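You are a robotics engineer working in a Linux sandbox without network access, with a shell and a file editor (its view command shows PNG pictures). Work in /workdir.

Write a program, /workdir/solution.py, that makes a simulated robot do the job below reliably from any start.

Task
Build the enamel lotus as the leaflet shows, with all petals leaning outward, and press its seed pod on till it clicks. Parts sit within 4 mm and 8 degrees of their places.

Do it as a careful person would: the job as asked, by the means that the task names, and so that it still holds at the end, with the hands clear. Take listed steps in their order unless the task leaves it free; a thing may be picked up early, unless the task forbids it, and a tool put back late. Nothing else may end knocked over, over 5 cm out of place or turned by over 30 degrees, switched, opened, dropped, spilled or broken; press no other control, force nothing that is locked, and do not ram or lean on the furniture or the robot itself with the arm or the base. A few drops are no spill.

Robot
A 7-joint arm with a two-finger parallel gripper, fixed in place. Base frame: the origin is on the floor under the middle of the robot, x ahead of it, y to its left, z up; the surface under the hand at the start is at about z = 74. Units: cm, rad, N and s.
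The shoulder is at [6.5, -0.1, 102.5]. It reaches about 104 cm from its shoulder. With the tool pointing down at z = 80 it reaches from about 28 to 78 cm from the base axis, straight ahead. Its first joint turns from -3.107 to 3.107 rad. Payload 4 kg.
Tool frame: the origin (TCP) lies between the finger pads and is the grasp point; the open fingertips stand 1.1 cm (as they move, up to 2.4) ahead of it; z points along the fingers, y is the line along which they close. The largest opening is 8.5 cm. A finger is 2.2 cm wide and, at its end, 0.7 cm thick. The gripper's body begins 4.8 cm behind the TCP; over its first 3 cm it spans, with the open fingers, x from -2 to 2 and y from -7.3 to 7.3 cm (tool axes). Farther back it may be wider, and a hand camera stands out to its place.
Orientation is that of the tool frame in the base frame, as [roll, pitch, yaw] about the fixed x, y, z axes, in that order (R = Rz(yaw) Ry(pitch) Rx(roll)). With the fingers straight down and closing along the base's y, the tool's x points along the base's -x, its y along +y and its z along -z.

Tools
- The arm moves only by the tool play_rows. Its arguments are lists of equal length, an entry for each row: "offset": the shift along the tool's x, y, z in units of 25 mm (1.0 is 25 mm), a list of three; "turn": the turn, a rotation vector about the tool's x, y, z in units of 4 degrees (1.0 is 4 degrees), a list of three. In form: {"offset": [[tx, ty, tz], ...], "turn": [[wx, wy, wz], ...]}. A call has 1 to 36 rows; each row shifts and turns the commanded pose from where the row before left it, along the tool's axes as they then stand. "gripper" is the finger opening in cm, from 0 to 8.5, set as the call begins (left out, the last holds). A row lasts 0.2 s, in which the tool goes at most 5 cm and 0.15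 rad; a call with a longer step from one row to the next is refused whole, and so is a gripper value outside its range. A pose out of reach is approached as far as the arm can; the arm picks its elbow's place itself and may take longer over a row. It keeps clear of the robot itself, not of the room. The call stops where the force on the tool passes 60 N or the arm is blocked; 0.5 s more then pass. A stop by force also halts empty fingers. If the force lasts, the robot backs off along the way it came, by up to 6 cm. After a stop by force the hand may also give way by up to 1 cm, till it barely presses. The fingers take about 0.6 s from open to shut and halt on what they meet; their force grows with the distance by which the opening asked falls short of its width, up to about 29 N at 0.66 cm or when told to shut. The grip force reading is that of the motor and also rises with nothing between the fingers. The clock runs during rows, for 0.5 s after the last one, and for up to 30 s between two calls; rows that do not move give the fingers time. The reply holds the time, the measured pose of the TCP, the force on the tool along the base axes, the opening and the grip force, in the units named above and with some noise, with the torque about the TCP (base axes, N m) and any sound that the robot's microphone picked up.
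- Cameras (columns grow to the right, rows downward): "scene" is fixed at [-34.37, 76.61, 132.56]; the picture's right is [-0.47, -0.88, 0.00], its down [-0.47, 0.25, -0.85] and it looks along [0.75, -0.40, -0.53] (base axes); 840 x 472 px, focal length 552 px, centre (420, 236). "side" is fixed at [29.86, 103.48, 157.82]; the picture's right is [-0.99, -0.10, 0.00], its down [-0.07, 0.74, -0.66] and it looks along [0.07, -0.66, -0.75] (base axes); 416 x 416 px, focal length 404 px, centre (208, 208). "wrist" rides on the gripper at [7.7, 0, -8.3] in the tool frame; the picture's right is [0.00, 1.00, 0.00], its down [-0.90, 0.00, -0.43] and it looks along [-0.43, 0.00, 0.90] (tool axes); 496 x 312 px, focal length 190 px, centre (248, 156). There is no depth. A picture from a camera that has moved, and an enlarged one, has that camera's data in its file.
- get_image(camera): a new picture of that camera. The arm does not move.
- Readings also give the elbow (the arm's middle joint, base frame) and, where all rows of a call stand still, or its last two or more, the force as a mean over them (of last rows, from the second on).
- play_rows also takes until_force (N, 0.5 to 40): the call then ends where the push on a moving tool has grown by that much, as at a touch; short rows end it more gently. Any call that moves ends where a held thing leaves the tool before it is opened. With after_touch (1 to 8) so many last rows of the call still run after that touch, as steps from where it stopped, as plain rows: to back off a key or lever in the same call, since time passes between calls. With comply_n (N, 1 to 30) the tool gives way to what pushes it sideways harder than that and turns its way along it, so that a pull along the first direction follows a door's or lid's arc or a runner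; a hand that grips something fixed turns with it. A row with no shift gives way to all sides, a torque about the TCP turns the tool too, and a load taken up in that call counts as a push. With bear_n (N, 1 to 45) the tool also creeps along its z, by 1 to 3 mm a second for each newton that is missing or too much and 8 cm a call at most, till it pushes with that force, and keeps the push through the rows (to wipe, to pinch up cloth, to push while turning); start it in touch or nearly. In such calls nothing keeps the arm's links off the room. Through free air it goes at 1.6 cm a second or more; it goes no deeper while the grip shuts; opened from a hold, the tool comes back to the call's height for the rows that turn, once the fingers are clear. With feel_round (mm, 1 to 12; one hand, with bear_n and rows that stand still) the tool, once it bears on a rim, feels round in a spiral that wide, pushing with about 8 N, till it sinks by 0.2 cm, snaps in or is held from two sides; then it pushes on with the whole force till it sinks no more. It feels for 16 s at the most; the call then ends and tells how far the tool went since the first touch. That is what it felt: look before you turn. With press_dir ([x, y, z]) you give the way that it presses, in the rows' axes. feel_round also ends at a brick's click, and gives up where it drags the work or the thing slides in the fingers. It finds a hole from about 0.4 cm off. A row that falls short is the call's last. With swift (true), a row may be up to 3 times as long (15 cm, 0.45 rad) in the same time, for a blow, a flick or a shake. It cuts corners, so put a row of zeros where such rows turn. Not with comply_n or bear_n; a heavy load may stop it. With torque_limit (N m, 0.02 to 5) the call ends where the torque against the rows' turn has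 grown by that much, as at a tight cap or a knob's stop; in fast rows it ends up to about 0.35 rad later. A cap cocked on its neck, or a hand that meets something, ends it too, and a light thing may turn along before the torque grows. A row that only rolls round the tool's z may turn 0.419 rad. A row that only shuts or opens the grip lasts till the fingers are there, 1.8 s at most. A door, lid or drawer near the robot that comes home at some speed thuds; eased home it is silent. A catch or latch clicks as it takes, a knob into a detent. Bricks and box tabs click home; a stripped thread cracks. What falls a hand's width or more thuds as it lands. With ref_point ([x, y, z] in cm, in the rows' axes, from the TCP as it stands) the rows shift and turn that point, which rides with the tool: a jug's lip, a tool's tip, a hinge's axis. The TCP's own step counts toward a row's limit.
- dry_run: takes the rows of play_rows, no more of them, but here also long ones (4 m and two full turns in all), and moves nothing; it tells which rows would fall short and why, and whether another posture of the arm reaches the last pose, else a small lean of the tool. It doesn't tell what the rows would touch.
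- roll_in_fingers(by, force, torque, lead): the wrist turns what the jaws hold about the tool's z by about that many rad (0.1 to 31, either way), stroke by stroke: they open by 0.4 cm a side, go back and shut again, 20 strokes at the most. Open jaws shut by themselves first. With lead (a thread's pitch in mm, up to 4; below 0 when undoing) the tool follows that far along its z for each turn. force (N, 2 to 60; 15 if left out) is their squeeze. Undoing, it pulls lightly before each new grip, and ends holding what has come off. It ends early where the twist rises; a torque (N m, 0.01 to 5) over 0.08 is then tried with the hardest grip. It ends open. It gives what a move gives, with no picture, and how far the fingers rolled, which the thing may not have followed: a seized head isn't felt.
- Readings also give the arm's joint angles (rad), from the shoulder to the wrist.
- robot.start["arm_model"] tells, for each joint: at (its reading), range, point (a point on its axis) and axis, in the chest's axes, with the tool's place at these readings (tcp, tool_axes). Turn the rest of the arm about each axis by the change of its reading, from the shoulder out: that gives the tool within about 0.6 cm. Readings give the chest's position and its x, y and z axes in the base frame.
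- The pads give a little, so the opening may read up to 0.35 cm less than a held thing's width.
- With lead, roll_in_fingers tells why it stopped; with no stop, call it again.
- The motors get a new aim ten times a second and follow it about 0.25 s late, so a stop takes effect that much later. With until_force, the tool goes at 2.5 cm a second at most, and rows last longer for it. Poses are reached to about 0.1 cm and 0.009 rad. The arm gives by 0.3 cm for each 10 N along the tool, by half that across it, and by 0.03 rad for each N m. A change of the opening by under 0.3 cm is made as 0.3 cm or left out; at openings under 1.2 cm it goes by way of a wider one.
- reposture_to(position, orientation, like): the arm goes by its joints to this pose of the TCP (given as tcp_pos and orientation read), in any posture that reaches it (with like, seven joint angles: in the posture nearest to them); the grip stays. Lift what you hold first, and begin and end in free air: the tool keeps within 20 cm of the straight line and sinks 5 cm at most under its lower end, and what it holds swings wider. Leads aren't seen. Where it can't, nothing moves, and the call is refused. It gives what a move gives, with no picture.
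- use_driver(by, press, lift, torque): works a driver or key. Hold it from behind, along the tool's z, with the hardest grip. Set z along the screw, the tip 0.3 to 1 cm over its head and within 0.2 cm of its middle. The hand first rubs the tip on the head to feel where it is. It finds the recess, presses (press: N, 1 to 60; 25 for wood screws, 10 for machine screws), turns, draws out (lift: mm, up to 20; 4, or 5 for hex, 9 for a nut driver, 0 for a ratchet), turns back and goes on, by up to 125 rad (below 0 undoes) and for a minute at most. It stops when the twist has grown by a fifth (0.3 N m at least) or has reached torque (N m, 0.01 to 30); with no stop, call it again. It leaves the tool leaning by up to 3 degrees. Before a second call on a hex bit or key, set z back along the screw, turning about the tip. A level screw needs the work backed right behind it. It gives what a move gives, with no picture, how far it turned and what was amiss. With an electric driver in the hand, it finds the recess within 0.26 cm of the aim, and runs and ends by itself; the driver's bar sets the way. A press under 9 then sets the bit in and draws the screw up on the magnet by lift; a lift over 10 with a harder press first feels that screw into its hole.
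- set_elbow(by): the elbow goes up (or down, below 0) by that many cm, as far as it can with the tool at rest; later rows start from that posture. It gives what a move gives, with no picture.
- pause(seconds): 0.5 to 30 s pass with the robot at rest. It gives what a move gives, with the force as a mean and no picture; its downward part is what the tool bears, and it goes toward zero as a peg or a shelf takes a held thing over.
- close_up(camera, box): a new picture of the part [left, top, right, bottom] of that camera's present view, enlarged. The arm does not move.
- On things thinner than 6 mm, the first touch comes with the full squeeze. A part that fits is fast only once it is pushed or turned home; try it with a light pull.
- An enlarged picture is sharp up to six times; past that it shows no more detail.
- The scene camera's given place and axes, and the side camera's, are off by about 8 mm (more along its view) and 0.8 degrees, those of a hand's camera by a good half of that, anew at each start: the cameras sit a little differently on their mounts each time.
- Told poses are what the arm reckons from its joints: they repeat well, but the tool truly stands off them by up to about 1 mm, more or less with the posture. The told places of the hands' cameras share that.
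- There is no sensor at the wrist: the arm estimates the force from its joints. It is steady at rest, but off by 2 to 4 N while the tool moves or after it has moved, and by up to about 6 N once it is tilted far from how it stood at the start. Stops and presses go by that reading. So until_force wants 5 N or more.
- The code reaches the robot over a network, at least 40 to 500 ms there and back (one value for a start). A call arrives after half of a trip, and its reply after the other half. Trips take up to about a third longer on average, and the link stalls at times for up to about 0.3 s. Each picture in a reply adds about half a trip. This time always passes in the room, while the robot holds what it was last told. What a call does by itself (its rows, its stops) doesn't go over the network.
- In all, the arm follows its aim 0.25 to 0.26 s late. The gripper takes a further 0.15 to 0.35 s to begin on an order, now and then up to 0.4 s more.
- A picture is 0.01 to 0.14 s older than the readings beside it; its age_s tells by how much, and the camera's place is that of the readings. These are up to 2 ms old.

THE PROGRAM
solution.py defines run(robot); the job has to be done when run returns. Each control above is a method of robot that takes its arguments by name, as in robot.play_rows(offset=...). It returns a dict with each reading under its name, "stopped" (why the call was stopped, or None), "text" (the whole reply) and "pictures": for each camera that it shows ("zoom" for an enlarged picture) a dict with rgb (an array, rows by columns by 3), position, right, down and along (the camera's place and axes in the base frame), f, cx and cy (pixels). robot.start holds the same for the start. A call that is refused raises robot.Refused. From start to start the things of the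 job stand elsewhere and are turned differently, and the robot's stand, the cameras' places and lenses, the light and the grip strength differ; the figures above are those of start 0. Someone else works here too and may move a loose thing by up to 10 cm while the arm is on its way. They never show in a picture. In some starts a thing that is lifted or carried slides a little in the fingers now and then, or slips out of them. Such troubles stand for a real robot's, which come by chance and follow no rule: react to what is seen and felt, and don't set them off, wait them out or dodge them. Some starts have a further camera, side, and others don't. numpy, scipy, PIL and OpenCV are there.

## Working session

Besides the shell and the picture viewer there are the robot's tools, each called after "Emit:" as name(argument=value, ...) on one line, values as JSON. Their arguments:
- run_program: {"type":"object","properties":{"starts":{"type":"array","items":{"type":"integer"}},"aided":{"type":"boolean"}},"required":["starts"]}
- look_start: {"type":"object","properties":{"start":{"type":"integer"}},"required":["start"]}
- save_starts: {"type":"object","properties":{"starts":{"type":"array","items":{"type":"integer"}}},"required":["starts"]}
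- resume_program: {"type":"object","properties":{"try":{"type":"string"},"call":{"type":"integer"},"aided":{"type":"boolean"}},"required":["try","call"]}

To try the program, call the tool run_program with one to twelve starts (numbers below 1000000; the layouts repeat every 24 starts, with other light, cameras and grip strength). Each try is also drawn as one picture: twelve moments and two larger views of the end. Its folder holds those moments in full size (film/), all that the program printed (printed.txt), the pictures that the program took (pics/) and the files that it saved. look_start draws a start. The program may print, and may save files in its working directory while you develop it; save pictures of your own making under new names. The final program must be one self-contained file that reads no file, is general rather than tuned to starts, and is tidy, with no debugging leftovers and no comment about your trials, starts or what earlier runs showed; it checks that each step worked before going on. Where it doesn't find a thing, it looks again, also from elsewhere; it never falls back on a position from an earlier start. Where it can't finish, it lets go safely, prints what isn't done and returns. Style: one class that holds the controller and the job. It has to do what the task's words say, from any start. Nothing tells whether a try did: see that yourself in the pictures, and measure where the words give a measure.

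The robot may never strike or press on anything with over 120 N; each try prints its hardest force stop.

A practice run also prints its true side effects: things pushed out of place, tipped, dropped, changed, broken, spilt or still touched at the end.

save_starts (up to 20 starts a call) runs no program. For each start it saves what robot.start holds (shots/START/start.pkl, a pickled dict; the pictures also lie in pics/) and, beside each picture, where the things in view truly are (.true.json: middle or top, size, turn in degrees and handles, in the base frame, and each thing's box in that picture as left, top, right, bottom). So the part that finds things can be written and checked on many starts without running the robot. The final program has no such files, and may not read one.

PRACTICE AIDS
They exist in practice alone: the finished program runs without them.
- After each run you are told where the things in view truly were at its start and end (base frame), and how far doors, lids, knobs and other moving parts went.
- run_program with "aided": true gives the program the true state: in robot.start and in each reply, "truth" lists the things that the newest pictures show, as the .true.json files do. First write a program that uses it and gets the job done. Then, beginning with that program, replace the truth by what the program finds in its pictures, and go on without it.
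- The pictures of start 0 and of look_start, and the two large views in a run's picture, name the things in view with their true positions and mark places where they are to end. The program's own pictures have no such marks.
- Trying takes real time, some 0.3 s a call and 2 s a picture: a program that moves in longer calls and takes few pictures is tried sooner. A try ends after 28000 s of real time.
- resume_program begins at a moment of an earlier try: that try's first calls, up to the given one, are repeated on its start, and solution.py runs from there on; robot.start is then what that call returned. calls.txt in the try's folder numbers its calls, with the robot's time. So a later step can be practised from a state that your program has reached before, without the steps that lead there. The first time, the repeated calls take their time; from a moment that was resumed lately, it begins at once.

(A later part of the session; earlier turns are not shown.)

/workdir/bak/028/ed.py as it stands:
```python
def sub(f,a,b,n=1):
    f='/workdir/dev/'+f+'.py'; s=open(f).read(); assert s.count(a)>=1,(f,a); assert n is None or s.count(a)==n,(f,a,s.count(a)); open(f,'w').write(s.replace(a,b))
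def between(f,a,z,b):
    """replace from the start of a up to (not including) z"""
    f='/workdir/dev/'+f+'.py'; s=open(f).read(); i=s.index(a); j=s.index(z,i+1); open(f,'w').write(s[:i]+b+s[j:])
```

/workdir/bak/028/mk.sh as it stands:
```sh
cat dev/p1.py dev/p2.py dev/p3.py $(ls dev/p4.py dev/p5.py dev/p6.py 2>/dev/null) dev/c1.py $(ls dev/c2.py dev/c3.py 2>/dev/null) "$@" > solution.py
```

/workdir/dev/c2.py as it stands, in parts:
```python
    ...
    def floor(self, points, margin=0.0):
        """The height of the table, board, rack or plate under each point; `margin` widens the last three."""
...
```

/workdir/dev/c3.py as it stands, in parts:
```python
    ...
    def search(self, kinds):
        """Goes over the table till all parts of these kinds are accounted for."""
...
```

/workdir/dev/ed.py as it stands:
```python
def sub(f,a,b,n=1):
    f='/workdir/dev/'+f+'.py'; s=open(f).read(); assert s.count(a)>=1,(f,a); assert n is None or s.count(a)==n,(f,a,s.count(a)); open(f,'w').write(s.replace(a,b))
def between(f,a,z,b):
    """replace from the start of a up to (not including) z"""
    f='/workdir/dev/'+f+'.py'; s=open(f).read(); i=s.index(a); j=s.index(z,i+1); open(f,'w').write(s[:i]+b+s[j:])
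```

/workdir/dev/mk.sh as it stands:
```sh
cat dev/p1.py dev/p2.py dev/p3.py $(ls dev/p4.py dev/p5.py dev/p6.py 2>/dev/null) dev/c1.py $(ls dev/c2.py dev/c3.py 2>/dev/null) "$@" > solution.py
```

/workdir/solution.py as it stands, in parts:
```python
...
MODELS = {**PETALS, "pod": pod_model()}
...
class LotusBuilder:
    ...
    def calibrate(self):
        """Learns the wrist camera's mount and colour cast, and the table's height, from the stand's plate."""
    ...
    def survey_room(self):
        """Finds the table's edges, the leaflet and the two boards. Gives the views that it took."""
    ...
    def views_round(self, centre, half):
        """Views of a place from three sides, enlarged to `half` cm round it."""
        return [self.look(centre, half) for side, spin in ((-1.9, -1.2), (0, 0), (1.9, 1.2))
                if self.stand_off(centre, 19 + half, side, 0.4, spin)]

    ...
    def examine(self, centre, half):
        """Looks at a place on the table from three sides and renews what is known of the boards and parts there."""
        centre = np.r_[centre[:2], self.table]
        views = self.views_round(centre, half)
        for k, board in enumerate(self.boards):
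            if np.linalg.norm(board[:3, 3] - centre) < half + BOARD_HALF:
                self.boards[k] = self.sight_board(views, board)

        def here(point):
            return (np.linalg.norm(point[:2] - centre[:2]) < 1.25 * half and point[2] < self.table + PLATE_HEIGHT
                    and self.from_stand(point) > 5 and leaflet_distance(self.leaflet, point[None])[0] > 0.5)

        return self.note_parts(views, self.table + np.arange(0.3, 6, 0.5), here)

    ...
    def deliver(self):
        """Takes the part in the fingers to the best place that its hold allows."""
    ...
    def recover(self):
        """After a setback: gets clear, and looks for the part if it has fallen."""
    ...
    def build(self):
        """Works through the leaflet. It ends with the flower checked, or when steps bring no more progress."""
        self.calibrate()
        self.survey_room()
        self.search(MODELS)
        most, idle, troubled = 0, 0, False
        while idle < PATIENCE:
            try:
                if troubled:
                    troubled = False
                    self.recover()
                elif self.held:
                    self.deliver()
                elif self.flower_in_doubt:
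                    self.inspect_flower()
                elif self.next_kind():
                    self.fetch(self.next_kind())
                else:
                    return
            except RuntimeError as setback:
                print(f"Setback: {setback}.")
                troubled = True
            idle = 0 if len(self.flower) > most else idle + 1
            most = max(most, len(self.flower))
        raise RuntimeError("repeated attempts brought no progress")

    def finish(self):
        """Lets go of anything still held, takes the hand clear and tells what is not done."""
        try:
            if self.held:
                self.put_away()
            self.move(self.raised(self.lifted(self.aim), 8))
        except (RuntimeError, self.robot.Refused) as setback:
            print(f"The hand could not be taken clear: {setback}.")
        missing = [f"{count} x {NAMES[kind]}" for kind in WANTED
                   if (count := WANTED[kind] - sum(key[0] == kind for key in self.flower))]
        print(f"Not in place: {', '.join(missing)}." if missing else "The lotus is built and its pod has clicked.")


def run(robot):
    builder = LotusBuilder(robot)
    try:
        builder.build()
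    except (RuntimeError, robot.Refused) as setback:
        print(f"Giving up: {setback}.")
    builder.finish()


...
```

```bash
cd /workdir && for s in 73 75 77 78 79; do echo == $s; grep -B6 "SETBACK.*left the tool" runs/029_start$s/notes.txt | grep "replan\|SETBACK\|reposture\|stop: stopped in row . *: the held\|plan NONE" | cut -c1-190; done; grep -A12 "plan NONE" runs/029_start77/notes.txt | head -40 | cut -c1-190
```

```text
== 73
868 v96  replan small [17.76 54.51 79.91] -> stand shut 4.2 worth 0.75 0.75 tilt 3 grip [1.25 0.   4.72] [180.   0. 180.]
887 v97   reposture the held thing left the tool; the commanded pose is now the measured one [37.58, 43.52, 89.5]
887 v97 SETBACK the held thing left the tool
2070 v222   reposture the held thing left the tool; the commanded pose is now the measured one [70.56, 34.38, 86.99]
2070 v222 SETBACK the held thing left the tool
2259 v234  replan pod [ 9.43 61.6  76.69] -> stand shut 3.2 worth 0.50 0.50 tilt 0 grip [0.   0.   5.31] [180.   0.   0.]
2278 v235   reposture the held thing left the tool; the commanded pose is now the measured one [34.91, 48.97, 87.32]
2278 v235 SETBACK the held thing left the tool
== 75
1760 v182  replan small [36.77 44.18 74.23] -> table shut 4.2 worth 0.47 -1.30 tilt 2 grip [ 3.53 -0.    1.89] [-180.  -70.  180.]
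1778 v183   reposture the held thing left the tool; the commanded pose is now the measured one [30.76, 50.84, 84.97]
1778 v183 SETBACK the held thing left the tool
== 77
148 v20  replan large [20.71 66.82 75.48] -> stand shut 5.3 worth 0.75 0.66 tilt 2 grip [-4.11  0.    1.07] [180. -50.   0.]
157 v20   play {} stop: stopped in row 2: the held thing left the tool; the commanded pose is now t F [0.0, 0.9, 0.9] w 0.0 z 83.17
157 v20 SETBACK stopped in row 2: the held thing left the tool
1088 v133  replan small [54.7  25.63 74.29] -> rack shut 4.2 worth 0.57 -0.06 tilt 1 grip [-3.53  0.    1.73] [180. -70.   0.]
1102 v134   reposture the held thing left the tool; the commanded pose is now the measured one [41.19, 42.93, 91.5]
1102 v134 SETBACK the held thing left the tool
1359 v162  replan small [42.28 35.43 74.94] -> table shut 1.4 worth -0.15 -2.02 tilt 46 grip [-0.88  0.    2.09] [ 0. 25.  0.]
1373 v162   reposture the held thing left the tool; the commanded pose is now the measured one [44.58, 35.09, 93.89]
1373 v162 SETBACK the held thing left the tool
1569 v177  replan small [54.69 25.54 74.88] -> table shut 1.4 worth -0.12 -3.38 tilt 30 grip [-0.93 -0.    2.12] [ 0. 40.  0.]
1581 v177   reposture the held thing left the tool; the commanded pose is now the measured one [53.82, 23.32, 86.65]
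1581 v177 SETBACK the held thing left the tool
1677 v185  replan small [52.2 26.6 74.7] -> table shut 1.4 worth 0.01 -3.11 tilt 18 grip [0.6  0.   2.16] [ 0. 85.  0.]
1685 v185   play {} stop: stopped in row 5: the held thing left the tool; the commanded pose is now t F [0.7, -0.1, 1.3] w 0.0 z 90.19
1685 v185 SETBACK stopped in row 5: the held thing left the tool
== 78
635 v69  replan large [ 6.68 81.39 74.92] -> table shut 5.3 worth -0.02 -1.00 tilt 32 grip [-3.97  0.07 -0.92] [ 87.5 -85.2  87.5]
660 v70   reposture the held thing left the tool; the commanded pose is now the measured one [10.42, 50.1, 87.83]
660 v70 SETBACK the held thing left the tool
1748 v182  replan pod [53.28 34.24 76.56] -> end shut 3.2 worth 0.74 0.13 tilt 15 grip [-2.99  0.    2.78] [131.9 -41.6  59.2]
1763 v183   reposture the held thing left the tool; the commanded pose is now the measured one [46.38, 43.03, 92.74]
1763 v183 SETBACK the held thing left the tool
== 79
946 v92  replan small [69.26  4.64 75.04] -> rack shut 4.2 worth 0.31 -0.32 tilt 3 grip [-3.53  0.    2.05] [-180.  -70.   -0.]
971 v93   reposture the held thing left the tool; the commanded pose is now the measured one [9.42, 56.99, 86.03]
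971 v93 SETBACK the held thing left the tool
1282 v118  replan small [53.34 31.1  74.21] -> rack shut 4.2 worth 0.34 -0.29 tilt 4 grip [-3.53  0.    2.03] [180. -70.   0.]
1293 v118   play {} stop: stopped in row 6: the held thing left the tool; the commanded pose is now t F [-0.9, 0.9, -0.4] w 3.0 z 79.56
1293 v118 SETBACK stopped in row 6: the held thing left the tool
1664 v184 plan NONE
1664 v184 plan small [52.23 26.65 74.7 ] -> table shut 1.4 worth 0.01 -3.11 tilt 18 grip [0.6  0.   2.16] [ 0. 85.  0.]
1677 v185  renew True [-0.03 -0.04  0.  ] 1.0
1677 v185  replan small [52.2 26.6 74.7] -> table shut 1.4 worth 0.01 -3.11 tilt 18 grip [0.6  0.   2.16] [ 0. 85.  0.]
1680 v185   play {'until_force': 8} stop: None F [2.7, -0.1, 3.1] w 2.27 z 76.79
1682 v185   play {'gripper': 0.0} stop: None F [2.7, -0.2, 3.4] w 1.4 z 76.81
1685 v185   play {} stop: stopped in row 5: the held thing left the tool; the commanded pose is now t F [0.7, -0.1, 1.3] w 0.0 z 90.19
1685 v185 SETBACK stopped in row 5: the held thing left the tool
1688 v185   play {'gripper': 0.0} stop: None F [1.9, -1.8, 0.8] w 0.0 z 92.62
1708 v188 examine [48.68 26.46 90.19] 16 p0.67 s0.77 flower 9
1739 v191   seated ('large', 0) True 0.91 [-0.03 -0.    0.12] [0.3 0.3 0.5]
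1739 v191   seated ('large', 1) True 0.93 [0.01 0.   0.06] [0.1 0.3 0.3]
1739 v191   seated ('large', 2) True 0.85 [0.04 0.01 0.05] [ 0.6 -0.4  0.4]
--
1739 v191 plan NONE
1739 v191 drag [46.34 25.97 74.8 ] [0.97 0.26 0.  ] -40 tilt 14 [42.63 25.59 74.53] [176.1 -67.8   9.4]
1751 v191   play {'gripper': 0.0} stop: None F [1.8, 3.1, 2.3] w 0.0 z 100.04
1764 v192  renew True [-0.12 -0.04 -0.03] 2.8
1766 v192   play {'until_force': 8} stop: None F [2.3, 0.5, 2.1] w 0.0 z 78.12
1769 v192   play {'until_force': 5} stop: stopped in row 12: the force on the tool changed by as much as was asked; t F [2.2, -0.7, 2.6] w 0.0 z 77.38
1773 v192   play {'bear_n': 9} stop: None F [-2.5, 0.4, 8.6] w 0.0 z 77.29
1774 v192   OFF True [-0.05 -0.04 -0.4 ] 0.006 [ 0.66  0.9   0.12  1.31 -0.01  1.17 -0.69] []
1795 v195 examine [48.03 26.43 74.8 ] 9 p0.67 s0.75 s0.81 flower 9
1795 v195 plan NONE
1795 v195 drag [49.19 26.77 74.94] [1. 0. 0.] 0 tilt 0 [45.52 27.37 74.51] [-178.6  -70.2  -10.7]
1801 v195   play {'gripper': 0.0} stop: None F [-0.4, 1.1, 1.8] w 0.0 z 89.34
1813 v196  renew True [-0.12 -0.06 -0.16] 3.1
1816 v196   play {'until_force': 8} stop: None F [1.7, -0.3, 1.9] w 0.0 z 78.17
1819 v196   play {'until_force': 5} stop: stopped in row 14: the force on the tool changed by as much as was asked; t F [0.7, 0.3, 2.7] w 0.0 z 77.28
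1822 v196   play {'bear_n': 9} stop: None F [-5.4, 0.5, 10.7] w 0.0 z 77.24
1822 v196   OFF True [-0.19  0.15 -0.04] 0.004 [ 0.52  0.85 -0.01  1.51  0.01  0.78  0.03] []
1824 v196   OFF True [-0.09  0.04 -0.55] 0.001 [ 0.52  0.81 -0.01  1.5   0.01  0.84  0.03] []
1849 v199 examine [50.94 26.77 74.94] 9 p0.67 s0.72 flower 9
1849 v199 plan small [52.44 26.92 74.75] -> table shut 4.2 worth 0.19 -2.92 tilt 1 grip [-3.23  0.    1.93] [ 0. 70.  0.]
1865 v200  renew True [-0.06  0.01 -0.04] 3.1
1865 v200  replan small [52.38 26.93 74.71] -> table shut 1.4 worth 0.12 -2.99 tilt 3 grip [0.61 0.   2.01] [ 0. 70.  0.]
```

```bash
cd /workdir && python - <<'E'
import glob,re,collections
import numpy as np
rows=[]
for f in sorted(glob.glob('runs/02[256789]_start*/notes.txt')):
    cur=None
    for l in open(f):
        m=re.search(r'v(\d+)  replan (\w+) .* -> (\w+) shut ([\d.]+) worth (-?[\d.]+) (-?[\d.]+) tilt (\d+) grip \[(.*)\] \[(.*)\]',l)
        if m: cur=dict(run=f.split('/')[1],v=int(m[1]),kind=m[2],on=m[3],shut=float(m[4]),w=float(m[5]),tot=float(m[6]),tilt=int(m[7]),p=np.array(m[8].split(),float),e=np.array(m[9].split(),float),out='ok'); rows.append(cur)
        elif cur and 'left the tool' in l and 'SETBACK' not in l: cur['out']='slip'; cur=None
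        elif cur and 'did not close' in l: cur['out']='miss'; cur=None
        elif re.search(r'v\d+ plan ',l): cur=None
C=collections.defaultdict(collections.Counter)
for r in rows:
    if r['kind']=='pod': key=('pod',r['shut'])
    else: key=(r['kind'],'collar' if r['shut']<2 else 'blade','down' if r['tot']-r['w']<-1.8 else 'up', 'w<%.1f'%(np.floor(r['w']/.3)*.3+.3))
    C[key][r['out']]+=1
for k in sorted(C,key=str): print(k,dict(C[k]))
for r in rows:
    if r['shut']<2 and r['out']=='slip': print(r['run'],r['v'],r['kind'],r['w'],r['tot'],r['tilt'],r['p'],r['e'])
E
```

```text
('large', 'blade', 'up', 'w<-0.3') {'miss': 1}
('large', 'blade', 'up', 'w<0.0') {'slip': 1}
('large', 'blade', 'up', 'w<0.3') {'ok': 22, 'miss': 11, 'slip': 9}
('large', 'blade', 'up', 'w<0.6') {'ok': 130, 'slip': 5, 'miss': 1}
('large', 'blade', 'up', 'w<0.9') {'ok': 266, 'slip': 8}
('large', 'collar', 'down', 'w<0.0') {'ok': 6, 'slip': 1}
('large', 'collar', 'down', 'w<0.3') {'ok': 1}
('large', 'collar', 'up', 'w<-0.3') {'ok': 4}
('large', 'collar', 'up', 'w<0.0') {'ok': 42, 'slip': 2}
('large', 'collar', 'up', 'w<0.3') {'ok': 57}
('pod', 3.2) {'ok': 159, 'slip': 10}
('pod', 4.5) {'miss': 2}
('pod', 5.3) {'ok': 1}
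('small', 'blade', 'down', 'w<0.3') {'slip': 3, 'ok': 1}
('small', 'blade', 'down', 'w<0.6') {'ok': 26}
('small', 'blade', 'down', 'w<0.9') {'ok': 1}
('small', 'blade', 'up', 'w<0.0') {'ok': 5}
('small', 'blade', 'up', 'w<0.3') {'ok': 72, 'slip': 11, 'miss': 9}
('small', 'blade', 'up', 'w<0.6') {'ok': 543, 'slip': 24, 'miss': 2}
('small', 'blade', 'up', 'w<0.9') {'ok': 80, 'slip': 2}
('small', 'collar', 'down', 'w<0.0') {'ok': 17, 'slip': 2}
('small', 'collar', 'down', 'w<0.3') {'slip': 3, 'ok': 9}
('small', 'collar', 'up', 'w<-0.3') {'slip': 1, 'ok': 1}
('small', 'collar', 'up', 'w<0.0') {'slip': 4, 'ok': 41, 'miss': 2}
('small', 'collar', 'up', 'w<0.3') {'slip': 6, 'ok': 78, 'miss': 1}
022_start10 137 small 0.23 -0.76 25 [-0.61  0.    2.02] [-180.  -70.  180.]
022_start10 141 small 0.1 -3.01 3 [0.61 0.   2.03] [ 0. 70.  0.]
022_start10 195 small 0.13 -3.86 2 [ 0.61 -0.    2.  ] [ 0. 70.  0.]
022_start11 94 small -0.15 -1.08 2 [1.   0.   2.27] [ 180.  -85. -180.]
022_start11 147 small 0.25 -0.69 2 [-0.61  0.    1.91] [180. -70. 180.]
022_start13 47 large -0.05 -1.12 8 [-0.65  0.06  1.64] [-143.9  -44.6  155.8]
022_start13 169 small 0.13 -0.82 4 [-0.61  0.    1.8 ] [-180.  -70.  180.]
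022_start13 200 small -0.16 -1.14 14 [-0.64  0.    2.34] [-180.  -55. -180.]
022_start5 134 small -0.0 -0.95 26 [1.   0.   2.04] [  0. -80.  -0.]
025_start35 107 small -0.34 -1.28 19 [-0.64  0.02  2.26] [-160.2  -53.1  161.4]
026_start17 78 large -0.15 -2.19 23 [-0.87  0.    2.04] [-0. 20.  0.]
026_start38 150 small -0.11 -1.03 17 [-0.61  0.    2.26] [-180.  -70.  180.]
026_start40 145 small 0.25 -0.71 1 [-0.61  0.    1.9 ] [ 180.  -70. -180.]
027_start38 99 small -0.02 -0.95 21 [-0.64  0.    2.26] [180. -55. 180.]
027_start49 64 large -0.2 -1.15 1 [-0.65 -0.    2.41] [-180.  -50. -180.]
027_start51 108 small 0.1 -0.85 22 [1.   0.   1.98] [  0. -80.  -0.]
029_start77 162 small -0.15 -2.02 46 [-0.88  0.    2.09] [ 0. 25.  0.]
029_start77 177 small -0.12 -3.38 30 [-0.93 -0.    2.12] [ 0. 40.  0.]
029_start77 185 small 0.01 -3.11 18 [0.6  0.   2.16] [ 0. 85.  0.]
```

```bash
cd /workdir && cat > /tmp/e.py <<'E'
exec(open('dev/ed.py').read())
sub('c3','''        views = self.views_round(centre, half)
        for k, board''','''        views = self.views_round(centre, half)
        if not views:
            return []
        for k, board''')
sub('c3','''        self.calibrate()
        self.survey_room()
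        self.search(MODELS)
        most, idle''','''        most, idle''')
sub('c3','''                    self.recover()
                elif self.held:
                    self.deliver()''','''                    self.recover()
                elif not self.boards:
                    self.calibrate()
                    self.survey_room()
                    self.search(MODELS)
                elif self.held:
                    self.deliver()''')
sub('c3','''            except RuntimeError as setback:
                print(f"Setback''','''            except (RuntimeError, self.robot.Refused) as setback:
                print(f"Setback''')
sub('c3','''    except (RuntimeError, robot.Refused) as setback:
        print(f"Giving up: {setback}.")''','''    except Exception as failure:  # Whatever ends the job, the hand has to let go and get clear.
        print(f"Giving up: {failure}.")''')
E
python /tmp/e.py && sh dev/mk.sh && tail -62 solution.py && awk 'length>120' solution.py; python -c "
import importlib.util,time
t=time.time(); s=importlib.util.spec_from_file_location('s','solution.py'); m=importlib.util.module_from_spec(s); s.loader.exec_module(m); print(time.time()-t)"; rm -rf __pycache__
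```

```text
        raise RuntimeError("there is no free spot for the part")

    # ------------------------------------------------------------ the job

    def recover(self):
        """After a setback: gets clear, and looks for the part if it has fallen."""
        place = self.tool[:3, 3]
        self.move(self.lifted(self.aim), step=1.5)
        if self.held and self.grip(0) < self.held.shut - 1.0:
            self.held = None
            self.flower_in_doubt |= bool(self.from_stand(place) < 20)
            self.examine(place, 16)
        elif self.held:
            self.held.setbacks += 1

    def build(self):
        """Works through the leaflet. It ends with the flower checked, or when steps bring no more progress."""
        most, idle, troubled = 0, 0, False
        while idle < PATIENCE:
            try:
                if troubled:
                    troubled = False
                    self.recover()
                elif not self.boards:
                    self.calibrate()
                    self.survey_room()
                    self.search(MODELS)
                elif self.held:
                    self.deliver()
                elif self.flower_in_doubt:
                    self.inspect_flower()
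                elif self.next_kind():
                    self.fetch(self.next_kind())
                else:
                    return
            except (RuntimeError, self.robot.Refused) as setback:
                print(f"Setback: {setback}.")
                troubled = True
            idle = 0 if len(self.flower) > most else idle + 1
            most = max(most, len(self.flower))
        raise RuntimeError("repeated attempts brought no progress")

    def finish(self):
        """Lets go of anything still held, takes the hand clear and tells what is not done."""
        try:
            if self.held:
                self.put_away()
            self.move(self.raised(self.lifted(self.aim), 8))
        except (RuntimeError, self.robot.Refused) as setback:
            print(f"The hand could not be taken clear: {setback}.")
        missing = [f"{count} x {NAMES[kind]}" for kind in WANTED
                   if (count := WANTED[kind] - sum(key[0] == kind for key in self.flower))]
        print(f"Not in place: {', '.join(missing)}." if missing else "The lotus is built and its pod has clicked.")


def run(robot):
    builder = LotusBuilder(robot)
    try:
        builder.build()
    except Exception as failure:  # Whatever ends the job, the hand has to let go and get clear.
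        print(f"Giving up: {failure}.")
    builder.finish()
1.6221644878387451
```

```bash
cd /workdir && mkdir -p bak/030 && cp dev/p?.py dev/c?.py solution.py bak/030/; grep -c "Dbg\|pickle\|truth" solution.py
```

```text
0
```

Emit:
run_program(starts=[81,82,83,84,85,86,87,88,89,90,91,92], aided=false)

```text
start 81: the program ran to its end; ended at 1691 s after 866 calls; force stops 0; side effects: none; picture: runs/030_start81/film.png
truly, at the start (base frame, cm): lotus stand middle [49.2, 34.3, 78.5], turned -158.0 degrees; large petal middle [12.0, 55.9, 74.4], turned -49.0 degrees; large petal middle [21.3, 42.4, 74.4], turned -163.0 degrees; large petal middle [32.9, 71.9, 74.7], turned 35.0 degrees; large petal middle [14.6, 69.2, 74.9], turned 11.0 degrees; large petal middle [33.3, 61.4, 75.2], turned 19.0 degrees; small petal middle [70.4, 28.8, 75.4], turned -58.0 degrees; small petal middle [59.2, 8.7, 75.8], turned 59.0 degrees; small petal middle [63.1, 9.8, 77.1], turned 166.0 degrees; small petal middle [59.0, 25.3, 74.9], turned 75.0 degrees; small petal middle [53.3, 14.6, 75.8], turned 57.0 degrees; seed pod middle [81.9, 17.4, 76.4], turned -151.0 degrees
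truly, at the end (base frame, cm): lotus stand middle [49.2, 34.3, 78.5], turned -158.0 degrees; large petal middle [47.5, 27.3, 83.7], turned -104.0 degrees; large petal middle [55.3, 30.5, 83.7], turned -32.0 degrees; large petal middle [42.1, 33.8, 83.7], turned -176.0 degrees; large petal middle [54.7, 38.8, 83.7], turned 40.0 degrees; large petal middle [46.6, 40.9, 83.7], turned 112.0 degrees; small petal middle [53.1, 34.5, 84.4], turned 4.0 degrees; small petal middle [50.7, 30.6, 84.4], turned -68.0 degrees; small petal middle [50.2, 38.1, 84.4], turned 76.0 degrees; small petal middle [46.2, 31.7, 84.4], turned -140.0 degrees; small petal middle [45.9, 36.4, 84.4], turned 148.0 degrees; seed pod middle [49.2, 34.3, 84.1], turned 175.0 degrees; small petal board middle [68.2, 15.9, 75.2], turned -45.0 degrees; lotus leaflet middle [72.1, 51.6, 87.3], turned -50.0 degrees
The lotus is built and its pod has clicked.

start 82: the program ran to its end; ended at 2423 s after 1094 calls; force stops 0; side effects: none; picture: runs/030_start82/film.png
truly, at the start (base frame, cm): lotus stand middle [37.6, 41.4, 78.5], turned 156.0 degrees; large petal middle [0.7, 63.3, 75.5], turned -127.0 degrees; large petal middle [18.9, 80.4, 74.5], turned -62.0 degrees; large petal middle [30.7, 64.7, 74.7], turned -42.0 degrees; large petal middle [7.4, 57.8, 75.5], turned -125.0 degrees; large petal middle [22.8, 67.7, 75.2], turned -67.0 degrees; small petal middle [67.9, 35.4, 75.2], turned -116.0 degrees; small petal middle [44.5, 23.2, 75.4], turned -144.0 degrees; small petal middle [66.6, 14.9, 75.3], turned 72.0 degrees; small petal middle [57.0, 26.7, 76.1], turned 99.0 degrees; small petal middle [61.8, 39.4, 75.3], turned 72.0 degrees; seed pod middle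 [80.1, 10.0, 75.5], turned -64.0 degrees; small petal board middle [60.8, 25.1, 75.2], turned -40.0 degrees
truly, at the end (base frame, cm): lotus stand middle [37.6, 41.4, 78.5], turned 156.0 degrees; large petal middle [32.3, 46.2, 83.7], turned 138.0 degrees; large petal middle [31.4, 37.8, 83.7], turned -150.0 degrees; large petal middle [44.7, 40.7, 83.7], turned -6.0 degrees; large petal middle [39.1, 34.4, 83.7], turned -78.0 degrees; large petal middle [40.4, 48.0, 83.7], turned 66.0 degrees; small petal middle [33.7, 41.8, 84.4], turned 174.0 degrees; small petal middle [36.8, 45.3, 84.4], turned 102.0 degrees; small petal middle [41.0, 43.4, 84.4], turned 30.0 degrees; small petal middle [40.5, 38.8, 84.4], turned -42.0 degrees; small petal middle [36.0, 37.8, 84.4], turned -114.0 degrees; seed pod middle [37.6, 41.4, 84.1], turned -125.0 degrees; small petal board middle [60.8, 25.1, 75.2], turned -40.0 degrees
Setback: the held thing left the tool.
Setback: the held thing left the tool.
The lotus is built and its pod has clicked.

start 83: the program ran to its end; ended at 1699 s after 912 calls; force stops 0; side effects: none; picture: runs/030_start83/film.png
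truly, at the start (base frame, cm): lotus stand middle [41.9, 43.5, 78.5], turned -104.0 degrees; large petal middle [8.4, 68.0, 75.2], turned -58.0 degrees; large petal middle [20.7, 74.9, 75.2], turned -47.0 degrees; large petal middle [21.0, 44.2, 74.3], turned -138.0 degrees; large petal middle [24.6, 59.6, 75.2], turned -123.0 degrees; large petal middle [32.1, 67.5, 75.0], turned -108.0 degrees; small petal middle [63.1, 34.0, 75.3], turned -77.0 degrees; small petal middle [57.8, 6.7, 74.5], turned 145.0 degrees; small petal middle [67.8, 14.1, 75.4], turned 146.0 degrees; small petal middle [73.3, 8.7, 74.7], turned 180.0 degrees; small petal middle [69.0, 29.7, 75.4], turned 179.0 degrees; seed pod middle [73.7, 24.2, 76.4], turned 166.0 degrees; small petal board middle [65.2, 19.6, 75.2], turned -45.0 degrees; lotus leaflet middle [63.4, 58.4, 87.3], turned -49.0 degrees
truly, at the end (base frame, cm): lotus stand middle [41.9, 43.5, 78.5], turned -104.0 degrees; large petal middle [38.1, 37.5, 83.7], turned -122.0 degrees; large petal middle [46.5, 38.1, 83.7], turned -50.0 degrees; large petal middle [48.5, 46.2, 83.7], turned 22.0 degrees; large petal middle [35.0, 45.3, 83.7], turned 166.0 degrees; large petal middle [41.4, 50.7, 83.7], turned 94.0 degrees; small petal middle [39.4, 46.6, 84.4], turned 130.0 degrees; small petal middle [38.3, 42.1, 84.4], turned -158.0 degrees; small petal middle [42.2, 39.6, 84.4], turned -86.0 degrees; small petal middle [44.0, 46.9, 84.4], turned 58.0 degrees; small petal middle [45.7, 42.6, 84.4], turned -14.0 degrees; seed pod middle [41.9, 43.5, 84.1], turned 140.0 degrees; lotus leaflet middle [63.4, 58.4, 87.3], turned -49.0 degrees; small petal board middle [65.2, 19.6, 75.2], turned -45.0 degrees
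Setback: stopped in row 5: the held thing left the tool.
The lotus is built and its pod has clicked.

start 84: the program ran to its end; ended at 1818 s after 1007 calls; force stops 0; side effects: none; picture: runs/030_start84/film.png
truly, at the start (base frame, cm): lotus stand middle [46.8, 32.4, 78.5], turned 21.0 degrees; large petal middle [16.3, 56.7, 75.5], turned 178.0 degrees; large petal middle [24.4, 70.6, 75.0], turned -142.0 degrees; large petal middle [34.4, 66.4, 74.9], turned 54.0 degrees; large petal middle [11.5, 68.7, 74.6], turned 25.0 degrees; large petal middle [30.3, 53.8, 75.2], turned -36.0 degrees; small petal middle [56.4, 16.7, 79.1], turned 43.0 degrees; small petal middle [70.1, 20.5, 75.4], turned -44.0 degrees; small petal middle [67.6, 13.0, 75.5], turned -7.0 degrees; small petal middle [64.6, 29.6, 75.2], turned -80.0 degrees; small petal middle [74.6, 23.9, 75.4], turned 4.0 degrees; seed pod middle [74.9, 10.1, 76.4], turned 120.0 degrees; small petal board middle [67.7, 15.4, 75.2], turned -47.0 degrees
truly, at the end (base frame, cm): lotus stand middle [46.8, 32.4, 78.5], turned 21.0 degrees; large petal middle [49.4, 25.7, 83.7], turned -69.0 degrees; large petal middle [40.7, 36.2, 83.7], turned 147.0 degrees; large petal middle [48.5, 39.3, 83.7], turned 75.0 degrees; large petal middle [41.3, 27.8, 83.7], turned -141.0 degrees; large petal middle [53.9, 32.8, 83.7], turned 3.0 degrees; small petal middle [45.3, 36.0, 84.4], turned 111.0 degrees; small petal middle [49.8, 34.9, 84.4], turned 39.0 degrees; small petal middle [45.8, 28.6, 84.4], turned -105.0 degrees; small petal middle [50.1, 30.2, 84.4], turned -33.0 degrees; small petal middle [42.8, 32.1, 84.4], turned -177.0 degrees; seed pod middle [46.8, 32.4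, 84.1], turned 4.0 degrees; small petal board middle [67.7, 15.4, 75.2], turned -47.0 degrees
Setback: the fingers did not close on the large petal.
The lotus is built and its pod has clicked.

start 85: the program ran to its end; ended at 1682 s after 925 calls; force stops 0; side effects: none; picture: runs/030_start85/film.png
truly, at the start (base frame, cm): lotus stand middle [39.6, 41.1, 78.5], turned -104.0 degrees; large petal middle [6.6, 61.3, 75.1], turned -46.0 degrees; large petal middle [24.2, 53.8, 75.2], turned -32.0 degrees; large petal middle [20.7, 70.7, 75.3], turned 165.0 degrees; large petal middle [33.4, 57.3, 75.1], turned -68.0 degrees; large petal middle [28.4, 75.4, 74.4], turned -85.0 degrees; small petal middle [65.5, 33.4, 75.3], turned -47.0 degrees; small petal middle [74.1, 23.6, 75.4], turned 2.0 degrees; small petal middle [65.4, 0.5, 74.5], turned -52.0 degrees; small petal middle [48.7, 20.3, 75.3], turned 94.0 degrees; small petal middle [78.5, 19.5, 75.3], turned -176.0 degrees; seed pod middle [68.7, 13.3, 76.4], turned 147.0 degrees; small petal board middle [64.6, 20.0, 75.2], turned -45.0 degrees
truly, at the end (base frame, cm): lotus stand middle [39.5, 41.1, 78.5], turned -104.0 degrees; large petal middle [32.6, 42.8, 83.7], turned 166.0 degrees; large petal middle [46.2, 43.8, 83.7], turned 22.0 degrees; large petal middle [44.1, 35.6, 83.7], turned -50.0 degrees; large petal middle [39.1, 48.2, 83.7], turned 94.0 degrees; large petal middle [35.8, 35.0, 83.7], turned -122.0 degrees; small petal middle [37.0, 44.1, 84.4], turned 130.0 degrees; small petal middle [35.9, 39.6, 84.4], turned -158.0 degrees; small petal middle [43.4, 40.2, 84.4], turned -14.0 degrees; small petal middle [39.9, 37.2, 84.4], turned -86.0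 degrees; small petal middle [41.6, 44.4, 84.4], turned 58.0 degrees; seed pod middle [39.5, 41.1, 84.1], turned 157.0 degrees; small petal board middle [64.6, 20.0, 75.2], turned -45.0 degrees; lotus leaflet middle [56.8, 66.8, 87.3], turned -39.0 degrees
The lotus is built and its pod has clicked.

start 86: the program ran to its end; ended at 2334 s after 1136 calls; force stops 0; side effects: none; picture: runs/030_start86/film.png
truly, at the start (base frame, cm): lotus stand middle [44.9, 25.5, 78.5], turned -45.0 degrees; large petal middle [40.0, 58.0, 75.0], turned -125.0 degrees; large petal middle [10.0, 60.0, 74.7], turned 177.0 degrees; large petal middle [26.4, 38.4, 74.4], turned -6.0 degrees; large petal middle [15.8, 47.2, 74.3], turned -39.0 degrees; large petal middle [24.2, 66.5, 75.2], turned -46.0 degrees; small petal middle [69.4, 27.8, 75.0], turned -84.0 degrees; small petal middle [69.7, -2.9, 75.2], turned 4.0 degrees; small petal middle [84.1, 13.7, 75.3], turned -163.0 degrees; small petal middle [75.8, 21.7, 75.4], turned -37.0 degrees; small petal middle [57.5, 6.5, 74.5], turned -61.0 degrees; seed pod middle [71.4, -10.9, 75.5], turned -133.0 degrees; small petal board middle [71.8, 12.4, 75.2], turned -45.0 degrees
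truly, at the end (base frame, cm): lotus stand middle [44.9, 25.5, 78.5], turned -45.0 degrees; large petal middle [52.0, 26.5, 83.7], turned 9.0 degrees; large petal middle [46.1, 32.5, 83.7], turned 81.0 degrees; large petal middle [38.6, 28.7, 83.7], turned 153.0 degrees; large petal middle [48.2, 19.1, 83.7], turned -63.0 degrees; large petal middle [39.9, 20.4, 83.7], turned -135.0 degrees; small petal middle [41.0, 24.9, 84.4], turned -171.0 degrees; small petal middle [48.4, 23.7, 84.4], turned -27.0 degrees; small petal middle [44.3, 21.6, 84.4], turned -99.0 degrees; small petal middle [43.2, 29.0, 84.4], turned 117.0 degrees; small petal middle [47.7, 28.2, 84.4], turned 45.0 degrees; seed pod middle [44.9, 25.5, 84.1], turned -111.0 degrees; small petal board middle [71.7, 12.4, 75.2], turned -45.0 degrees
Setback: the held thing left the tool.
The lotus is built and its pod has clicked.

start 87: the program ran to its end; ended at 1526 s after 761 calls; force stops 0; side effects: none; picture: runs/030_start87/film.png
truly, at the start (base frame, cm): lotus stand middle [29.8, 38.3, 78.5], turned 151.0 degrees; large petal middle [5.3, 58.9, 74.7], turned -76.0 degrees; large petal middle [16.9, 59.7, 76.1], turned -135.0 degrees; large petal middle [16.4, 51.2, 76.2], turned 56.0 degrees; large petal middle [34.8, 63.5, 75.0], turned 117.0 degrees; large petal middle [19.1, 79.4, 75.0], turned -112.0 degrees; small petal middle [60.9, 6.5, 75.8], turned 48.0 degrees; small petal middle [79.1, 19.1, 75.3], turned 141.0 degrees; small petal middle [61.7, 34.2, 75.3], turned -143.0 degrees; small petal middle [68.4, 30.9, 75.4], turned 56.0 degrees; small petal middle [50.0, 15.1, 74.8], turned -5.0 degrees; seed pod middle [66.5, 24.5, 76.4], turned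 114.0 degrees; large petal board middle [19.7, 62.9, 75.2], turned -46.0 degrees
truly, at the end (base frame, cm): lotus stand middle [29.9, 38.3, 78.5], turned 151.0 degrees; large petal middle [23.4, 35.2, 83.7], turned -155.0 degrees; large petal middle [33.3, 44.6, 83.7], turned 61.0 degrees; large petal middle [30.8, 31.2, 83.7], turned -83.0 degrees; large petal middle [36.9, 36.9, 83.7], turned -11.0 degrees; large petal middle [25.0, 43.5, 83.7], turned 133.0 degrees; small petal middle [26.0, 39.0, 84.4], turned 169.0 degrees; small petal middle [32.6, 35.5, 84.4], turned -47.0 degrees; small petal middle [28.0, 34.8, 84.4], turned -119.0 degrees; small petal middle [29.4, 42.2, 84.4], turned 97.0 degrees; small petal middle [33.4, 39.9, 84.4], turned 25.0 degrees; seed pod middle [29.9, 38.3, 84.1], turned -119.0 degrees; small petal board middle [63.0, 20.5, 75.2], turned -46.0 degrees
Setback: the fingers did not close on the large petal.
The lotus is built and its pod has clicked.

start 88: the program ran to its end; ended at 1662 s after 883 calls; force stops 0; side effects: none; picture: runs/030_start88/film.png
truly, at the start (base frame, cm): lotus stand middle [37.2, 35.6, 78.5], turned -50.0 degrees; large petal middle [13.7, 58.2, 76.6], turned -82.0 degrees; large petal middle [23.4, 55.1, 75.2], turned 165.0 degrees; large petal middle [33.2, 61.5, 75.2], turned -55.0 degrees; large petal middle [27.5, 74.6, 74.7], turned -27.0 degrees; large petal middle [17.3, 47.8, 74.7], turned -72.0 degrees; small petal middle [71.5, 30.5, 74.6], turned 172.0 degrees; small petal middle [48.9, 19.3, 75.8], turned -35.0 degrees; small petal middle [68.2, 14.8, 75.4], turned -170.0 degrees; small petal middle [61.7, 3.5, 75.1], turned 18.0 degrees;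 small petal middle [63.7, 25.0, 76.1], turned 41.0 degrees; seed pod middle [75.9, 20.4, 76.4], turned -67.0 degrees; large petal board middle [21.4, 62.2, 75.2], turned -41.0 degrees
truly, at the end (base frame, cm): lotus stand middle [37.2, 35.6, 78.5], turned -50.0 degrees; large petal middle [44.3, 36.1, 83.7], turned 4.0 degrees; large petal middle [39.8, 29.0, 83.7], turned -68.0 degrees; large petal middle [38.9, 42.5, 83.7], turned 76.0 degrees; large petal middle [31.7, 31.1, 83.7], turned -140.0 degrees; large petal middle [31.1, 39.4, 83.7], turned 148.0 degrees; small petal middle [33.2, 35.4, 84.4], turned -176.0 degrees; small petal middle [36.2, 31.8, 84.4], turned -104.0 degrees; small petal middle [40.2, 38.1, 84.4], turned 40.0 degrees; small petal middle [35.7, 39.3, 84.4], turned 112.0 degrees; small petal middle [40.5, 33.5, 84.4], turned -32.0 degrees; seed pod middle [37.2, 35.6, 84.1], turned -57.0 degrees; small petal board middle [64.2, 18.7, 75.2], turned -40.0 degrees
The lotus is built and its pod has clicked.

start 89: the program ran to its end; ended at 1761 s after 978 calls; force stops 0; side effects: none; picture: runs/030_start89/film.png
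truly, at the start (base frame, cm): lotus stand middle [53.7, 8.2, 78.5], turned 45.0 degrees; large petal middle [49.1, 55.2, 75.2], turned -107.0 degrees; large petal middle [44.1, 31.9, 74.4], turned 26.0 degrees; large petal middle [60.6, 33.9, 75.0], turned -91.0 degrees; large petal middle [61.2, 54.8, 75.2], turned -161.0 degrees; large petal middle [58.9, 48.2, 75.6], turned 123.0 degrees; small petal middle [64.8, -6.1, 75.3], turned 161.0 degrees; small petal middle [63.5, -17.3, 75.4], turned -53.0 degrees; small petal middle [54.5, -33.1, 74.5], turned -168.0 degrees; small petal middle [64.9, -27.9, 75.3], turned 31.0 degrees; small petal middle [51.3, -30.4, 74.6], turned 143.0 degrees; seed pod middle [40.2, -26.7, 75.8], turned 132.0 degrees
truly, at the end (base frame, cm): lotus stand middle [53.8, 8.2, 78.5], turned 45.0 degrees; large petal middle [46.7, 9.2, 83.7], turned 171.0 degrees; large petal middle [58.9, 3.2, 83.7], turned -45.0 degrees; large petal middle [52.6, 15.3, 83.7], turned 99.0 degrees; large petal middle [60.1, 11.5, 83.7], turned 27.0 degrees; large petal middle [50.6, 1.8, 83.7], turned -117.0 degrees; small petal middle [51.0, 11.0, 84.4], turned 135.0 degrees; small petal middle [55.5, 11.7, 84.4], turned 63.0 degrees; small petal middle [57.6, 7.7, 84.4], turned -9.0 degrees; small petal middle [50.3, 6.4, 84.4], turned -153.0 degrees; small petal middle [54.4, 4.4, 84.4], turned -81.0 degrees; seed pod middle [53.8, 8.2, 84.1], turned -47.0 degrees; small petal board middle [54.5, -17.0, 75.2], turned -90.0 degrees; lotus leaflet middle [86.2, 14.2, 87.3], turned -87.0 degrees
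The lotus is built and its pod has clicked.

start 90: the program ran to its end; ended at 1627 s after 842 calls; force stops 0; side effects: none; picture: runs/030_start90/film.png
truly, at the start (base frame, cm): lotus stand middle [32.4, 27.1, 78.5], turned 0.0 degrees; large petal middle [33.0, 60.8, 74.4], turned 132.0 degrees; large petal middle [5.5, 60.1, 76.0], turned 73.0 degrees; large petal middle [13.4, 47.3, 76.4], turned 62.0 degrees; large petal middle [11.9, 64.5, 76.6], turned 44.0 degrees; large petal middle [20.6, 60.8, 75.3], turned -119.0 degrees; small petal middle [49.9, 16.8, 79.1], turned 45.0 degrees; small petal middle [62.9, -1.5, 74.6], turned 69.0 degrees; small petal middle [67.2, 21.1, 75.4], turned 14.0 degrees; small petal middle [44.5, 18.3, 74.6], turned 18.0 degrees; small petal middle [53.9, 6.2, 76.0], turned 53.0 degrees; seed pod middle [67.8, 14.4, 76.4], turned 38.0 degrees
truly, at the end (base frame, cm): lotus stand middle [32.4, 27.1, 78.5], turned 0.0 degrees; large petal middle [39.2, 24.9, 83.7], turned -18.0 degrees; large petal middle [25.6, 24.9, 83.7], turned -162.0 degrees; large petal middle [36.5, 32.9, 83.7], turned 54.0 degrees; large petal middle [28.2, 32.9, 83.7], turned 126.0 degrees; large petal middle [32.4, 20.0, 83.7], turned -90.0 degrees; small petal middle [28.7, 28.3, 84.4], turned 162.0 degrees; small petal middle [30.1, 23.9, 84.4], turned -126.0 degrees; small petal middle [32.4, 31.0, 84.4], turned 90.0 degrees; small petal middle [36.1, 28.4, 84.4], turned 18.0 degrees; small petal middle [34.7, 24.0, 84.4], turned -54.0 degrees; seed pod middle [32.4, 27.1, 84.1], turned 54.0 degrees; small petal board middle [61.2, 15.9, 75.2], turned -45.0 degrees
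Setback: the held thing left the tool.
Setback: the held thing left the tool.
The lotus is built and its pod has clicked.

start 91: the program ran to its end; ended at 2111 s after 995 calls; force stops 0; side effects: none; picture: runs/030_start91/film.png
truly, at the start (base frame, cm): lotus stand middle [48.2, 19.2, 78.5], turned -45.0 degrees; large petal middle [19.7, 59.3, 75.0], turned 20.0 degrees; large petal middle [43.6, 49.6, 75.2], turned 55.0 degrees; large petal middle [36.4, 40.6, 74.7], turned -67.0 degrees; large petal middle [33.4, 64.4, 75.2], turned -29.0 degrees; large petal middle [36.1, 57.8, 75.2], turned 141.0 degrees; small petal middle [76.1, 15.6, 76.0], turned -67.0 degrees; small petal middle [74.3, 22.8, 75.4], turned -44.0 degrees; small petal middle [60.5, 7.3, 76.3], turned 57.0 degrees; small petal middle [76.1, 2.3, 76.1], turned 53.0 degrees; small petal middle [69.9, -5.0, 74.5], turned -56.0 degrees; seed pod middle [88.4, 7.9, 76.3], turned -15.0 degrees; small petal board middle [74.7, 10.5, 75.2], turned -37.0 degrees
truly, at the end (base frame, cm): lotus stand middle [48.2, 19.4, 78.5], turned -45.0 degrees; large petal middle [55.2, 20.4, 83.7], turned 9.0 degrees; large petal middle [49.3, 26.4, 83.7], turned 81.0 degrees; large petal middle [41.8, 22.6, 83.7], turned 153.0 degrees; large petal middle [43.0, 14.4, 83.7], turned -135.0 degrees; large petal middle [51.4, 13.0, 83.7], turned -63.0 degrees; small petal middle [44.3, 18.9, 84.4], turned -171.0 degrees; small petal middle [50.9, 22.1, 84.4], turned 45.0 degrees; small petal middle [51.7, 17.6, 84.4], turned -27.0 degrees; small petal middle [47.5, 15.5, 84.4], turned -99.0 degrees; small petal middle [46.4, 22.9, 84.4], turned 117.0 degrees; seed pod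 middle [48.2, 19.4, 84.1], turned 144.0 degrees; small petal board middle [74.7, 10.5, 75.2], turned -37.0 degrees
Setback: the part has left the fingers.
Setback: the hand fell short of a pose.
The lotus is built and its pod has clicked.

start 92: the program ran to its end; ended at 1962 s after 994 calls; force stops 0; side effects: none; picture: runs/030_start92/film.png
truly, at the start (base frame, cm): lotus stand middle [47.1, 29.8, 78.5], turned -82.0 degrees; large petal middle [10.7, 57.7, 75.6], turned -158.0 degrees; large petal middle [30.8, 53.9, 75.0], turned 123.0 degrees; large petal middle [20.7, 44.1, 74.5], turned -14.0 degrees; large petal middle [16.1, 71.8, 74.7], turned 168.0 degrees; large petal middle [36.6, 65.2, 74.9], turned -51.0 degrees; small petal middle [54.8, 18.3, 75.3], turned 15.0 degrees; small petal middle [73.6, 9.8, 75.3], turned 122.0 degrees; small petal middle [68.9, -2.8, 74.6], turned 12.0 degrees; small petal middle [78.6, 15.8, 75.3], turned 145.0 degrees; small petal middle [57.9, 7.6, 75.8], turned 38.0 degrees; seed pod middle [68.5, 11.3, 76.4], turned 163.0 degrees
truly, at the end (base frame, cm): lotus stand middle [46.9, 29.8, 78.5], turned -80.0 degrees; large petal middle [51.8, 35.0, 83.7], turned 46.0 degrees; large petal middle [43.5, 36.1, 83.7], turned 118.0 degrees; large petal middle [53.4, 26.7, 83.7], turned -26.0 degrees; large petal middle [39.9, 28.5, 83.7], turned -170.0 degrees; large petal middle [46.0, 22.7, 83.7], turned -98.0 degrees; small petal middle [44.2, 26.9, 84.4], turned -134.0 degrees; small petal middle [50.8, 30.5, 84.4], turned 10.0 degrees; small petal middle [47.5, 33.7, 84.4], turned 82.0 degrees; small petal middle [43.4, 31.5, 84.4], turned 154.0 degrees; small petal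 middle [48.8, 26.3, 84.4], turned -62.0 degrees; seed pod middle [46.9, 29.8, 84.1], turned -119.0 degrees; small petal board middle [66.3, 15.6, 75.2], turned -37.0 degrees
Setback: the held thing left the tool.
The lotus is built and its pod has clicked.
```

```bash
cd /workdir; ls runs/030_start91 runs/030_start91/film | head -40; tail -3 runs/030_start91/calls.txt | cut -c1-300; grep -c . runs/030_start91/calls.txt; grep -il "snap" runs/030_start*/calls.txt | wc -l
```

```text
runs/030_start91:
calls.txt
film
film.png
pics
printed.txt
solution.py

runs/030_start91/film:
00_0s.png
01_57s.png
02_113s.png
03_206s.png
04_322s.png
05_502s.png
06_773s.png
07_951s.png
08_1177s.png
09_1449s.png
10_1790s.png
11_2111s.png
993 2097.2 s pause
994 2097.6 s close_up
995 2111.0 s play_rows
995
0
```

```bash
cd /workdir && python - <<'E'
import cv2,numpy as np,glob
ims=[]
for n in range(81,93):
    f=sorted(glob.glob(f'runs/030_start{n}/pics/*wrist*.png')+glob.glob(f'runs/030_start{n}/pics/*zoom*.png'),key=lambda p:int(p.split('/')[-1].split('_')[0]))[-2]
    im=cv2.resize(cv2.imread(f),(420,264)); cv2.putText(im,str(n),(5,20),0,.7,(255,255,0),2); ims.append(im)
cv2.imwrite('v/a.png',np.vstack([np.hstack(ims[k:k+3]) for k in range(0,12,3)]))
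E
```

```text
(no output)
```

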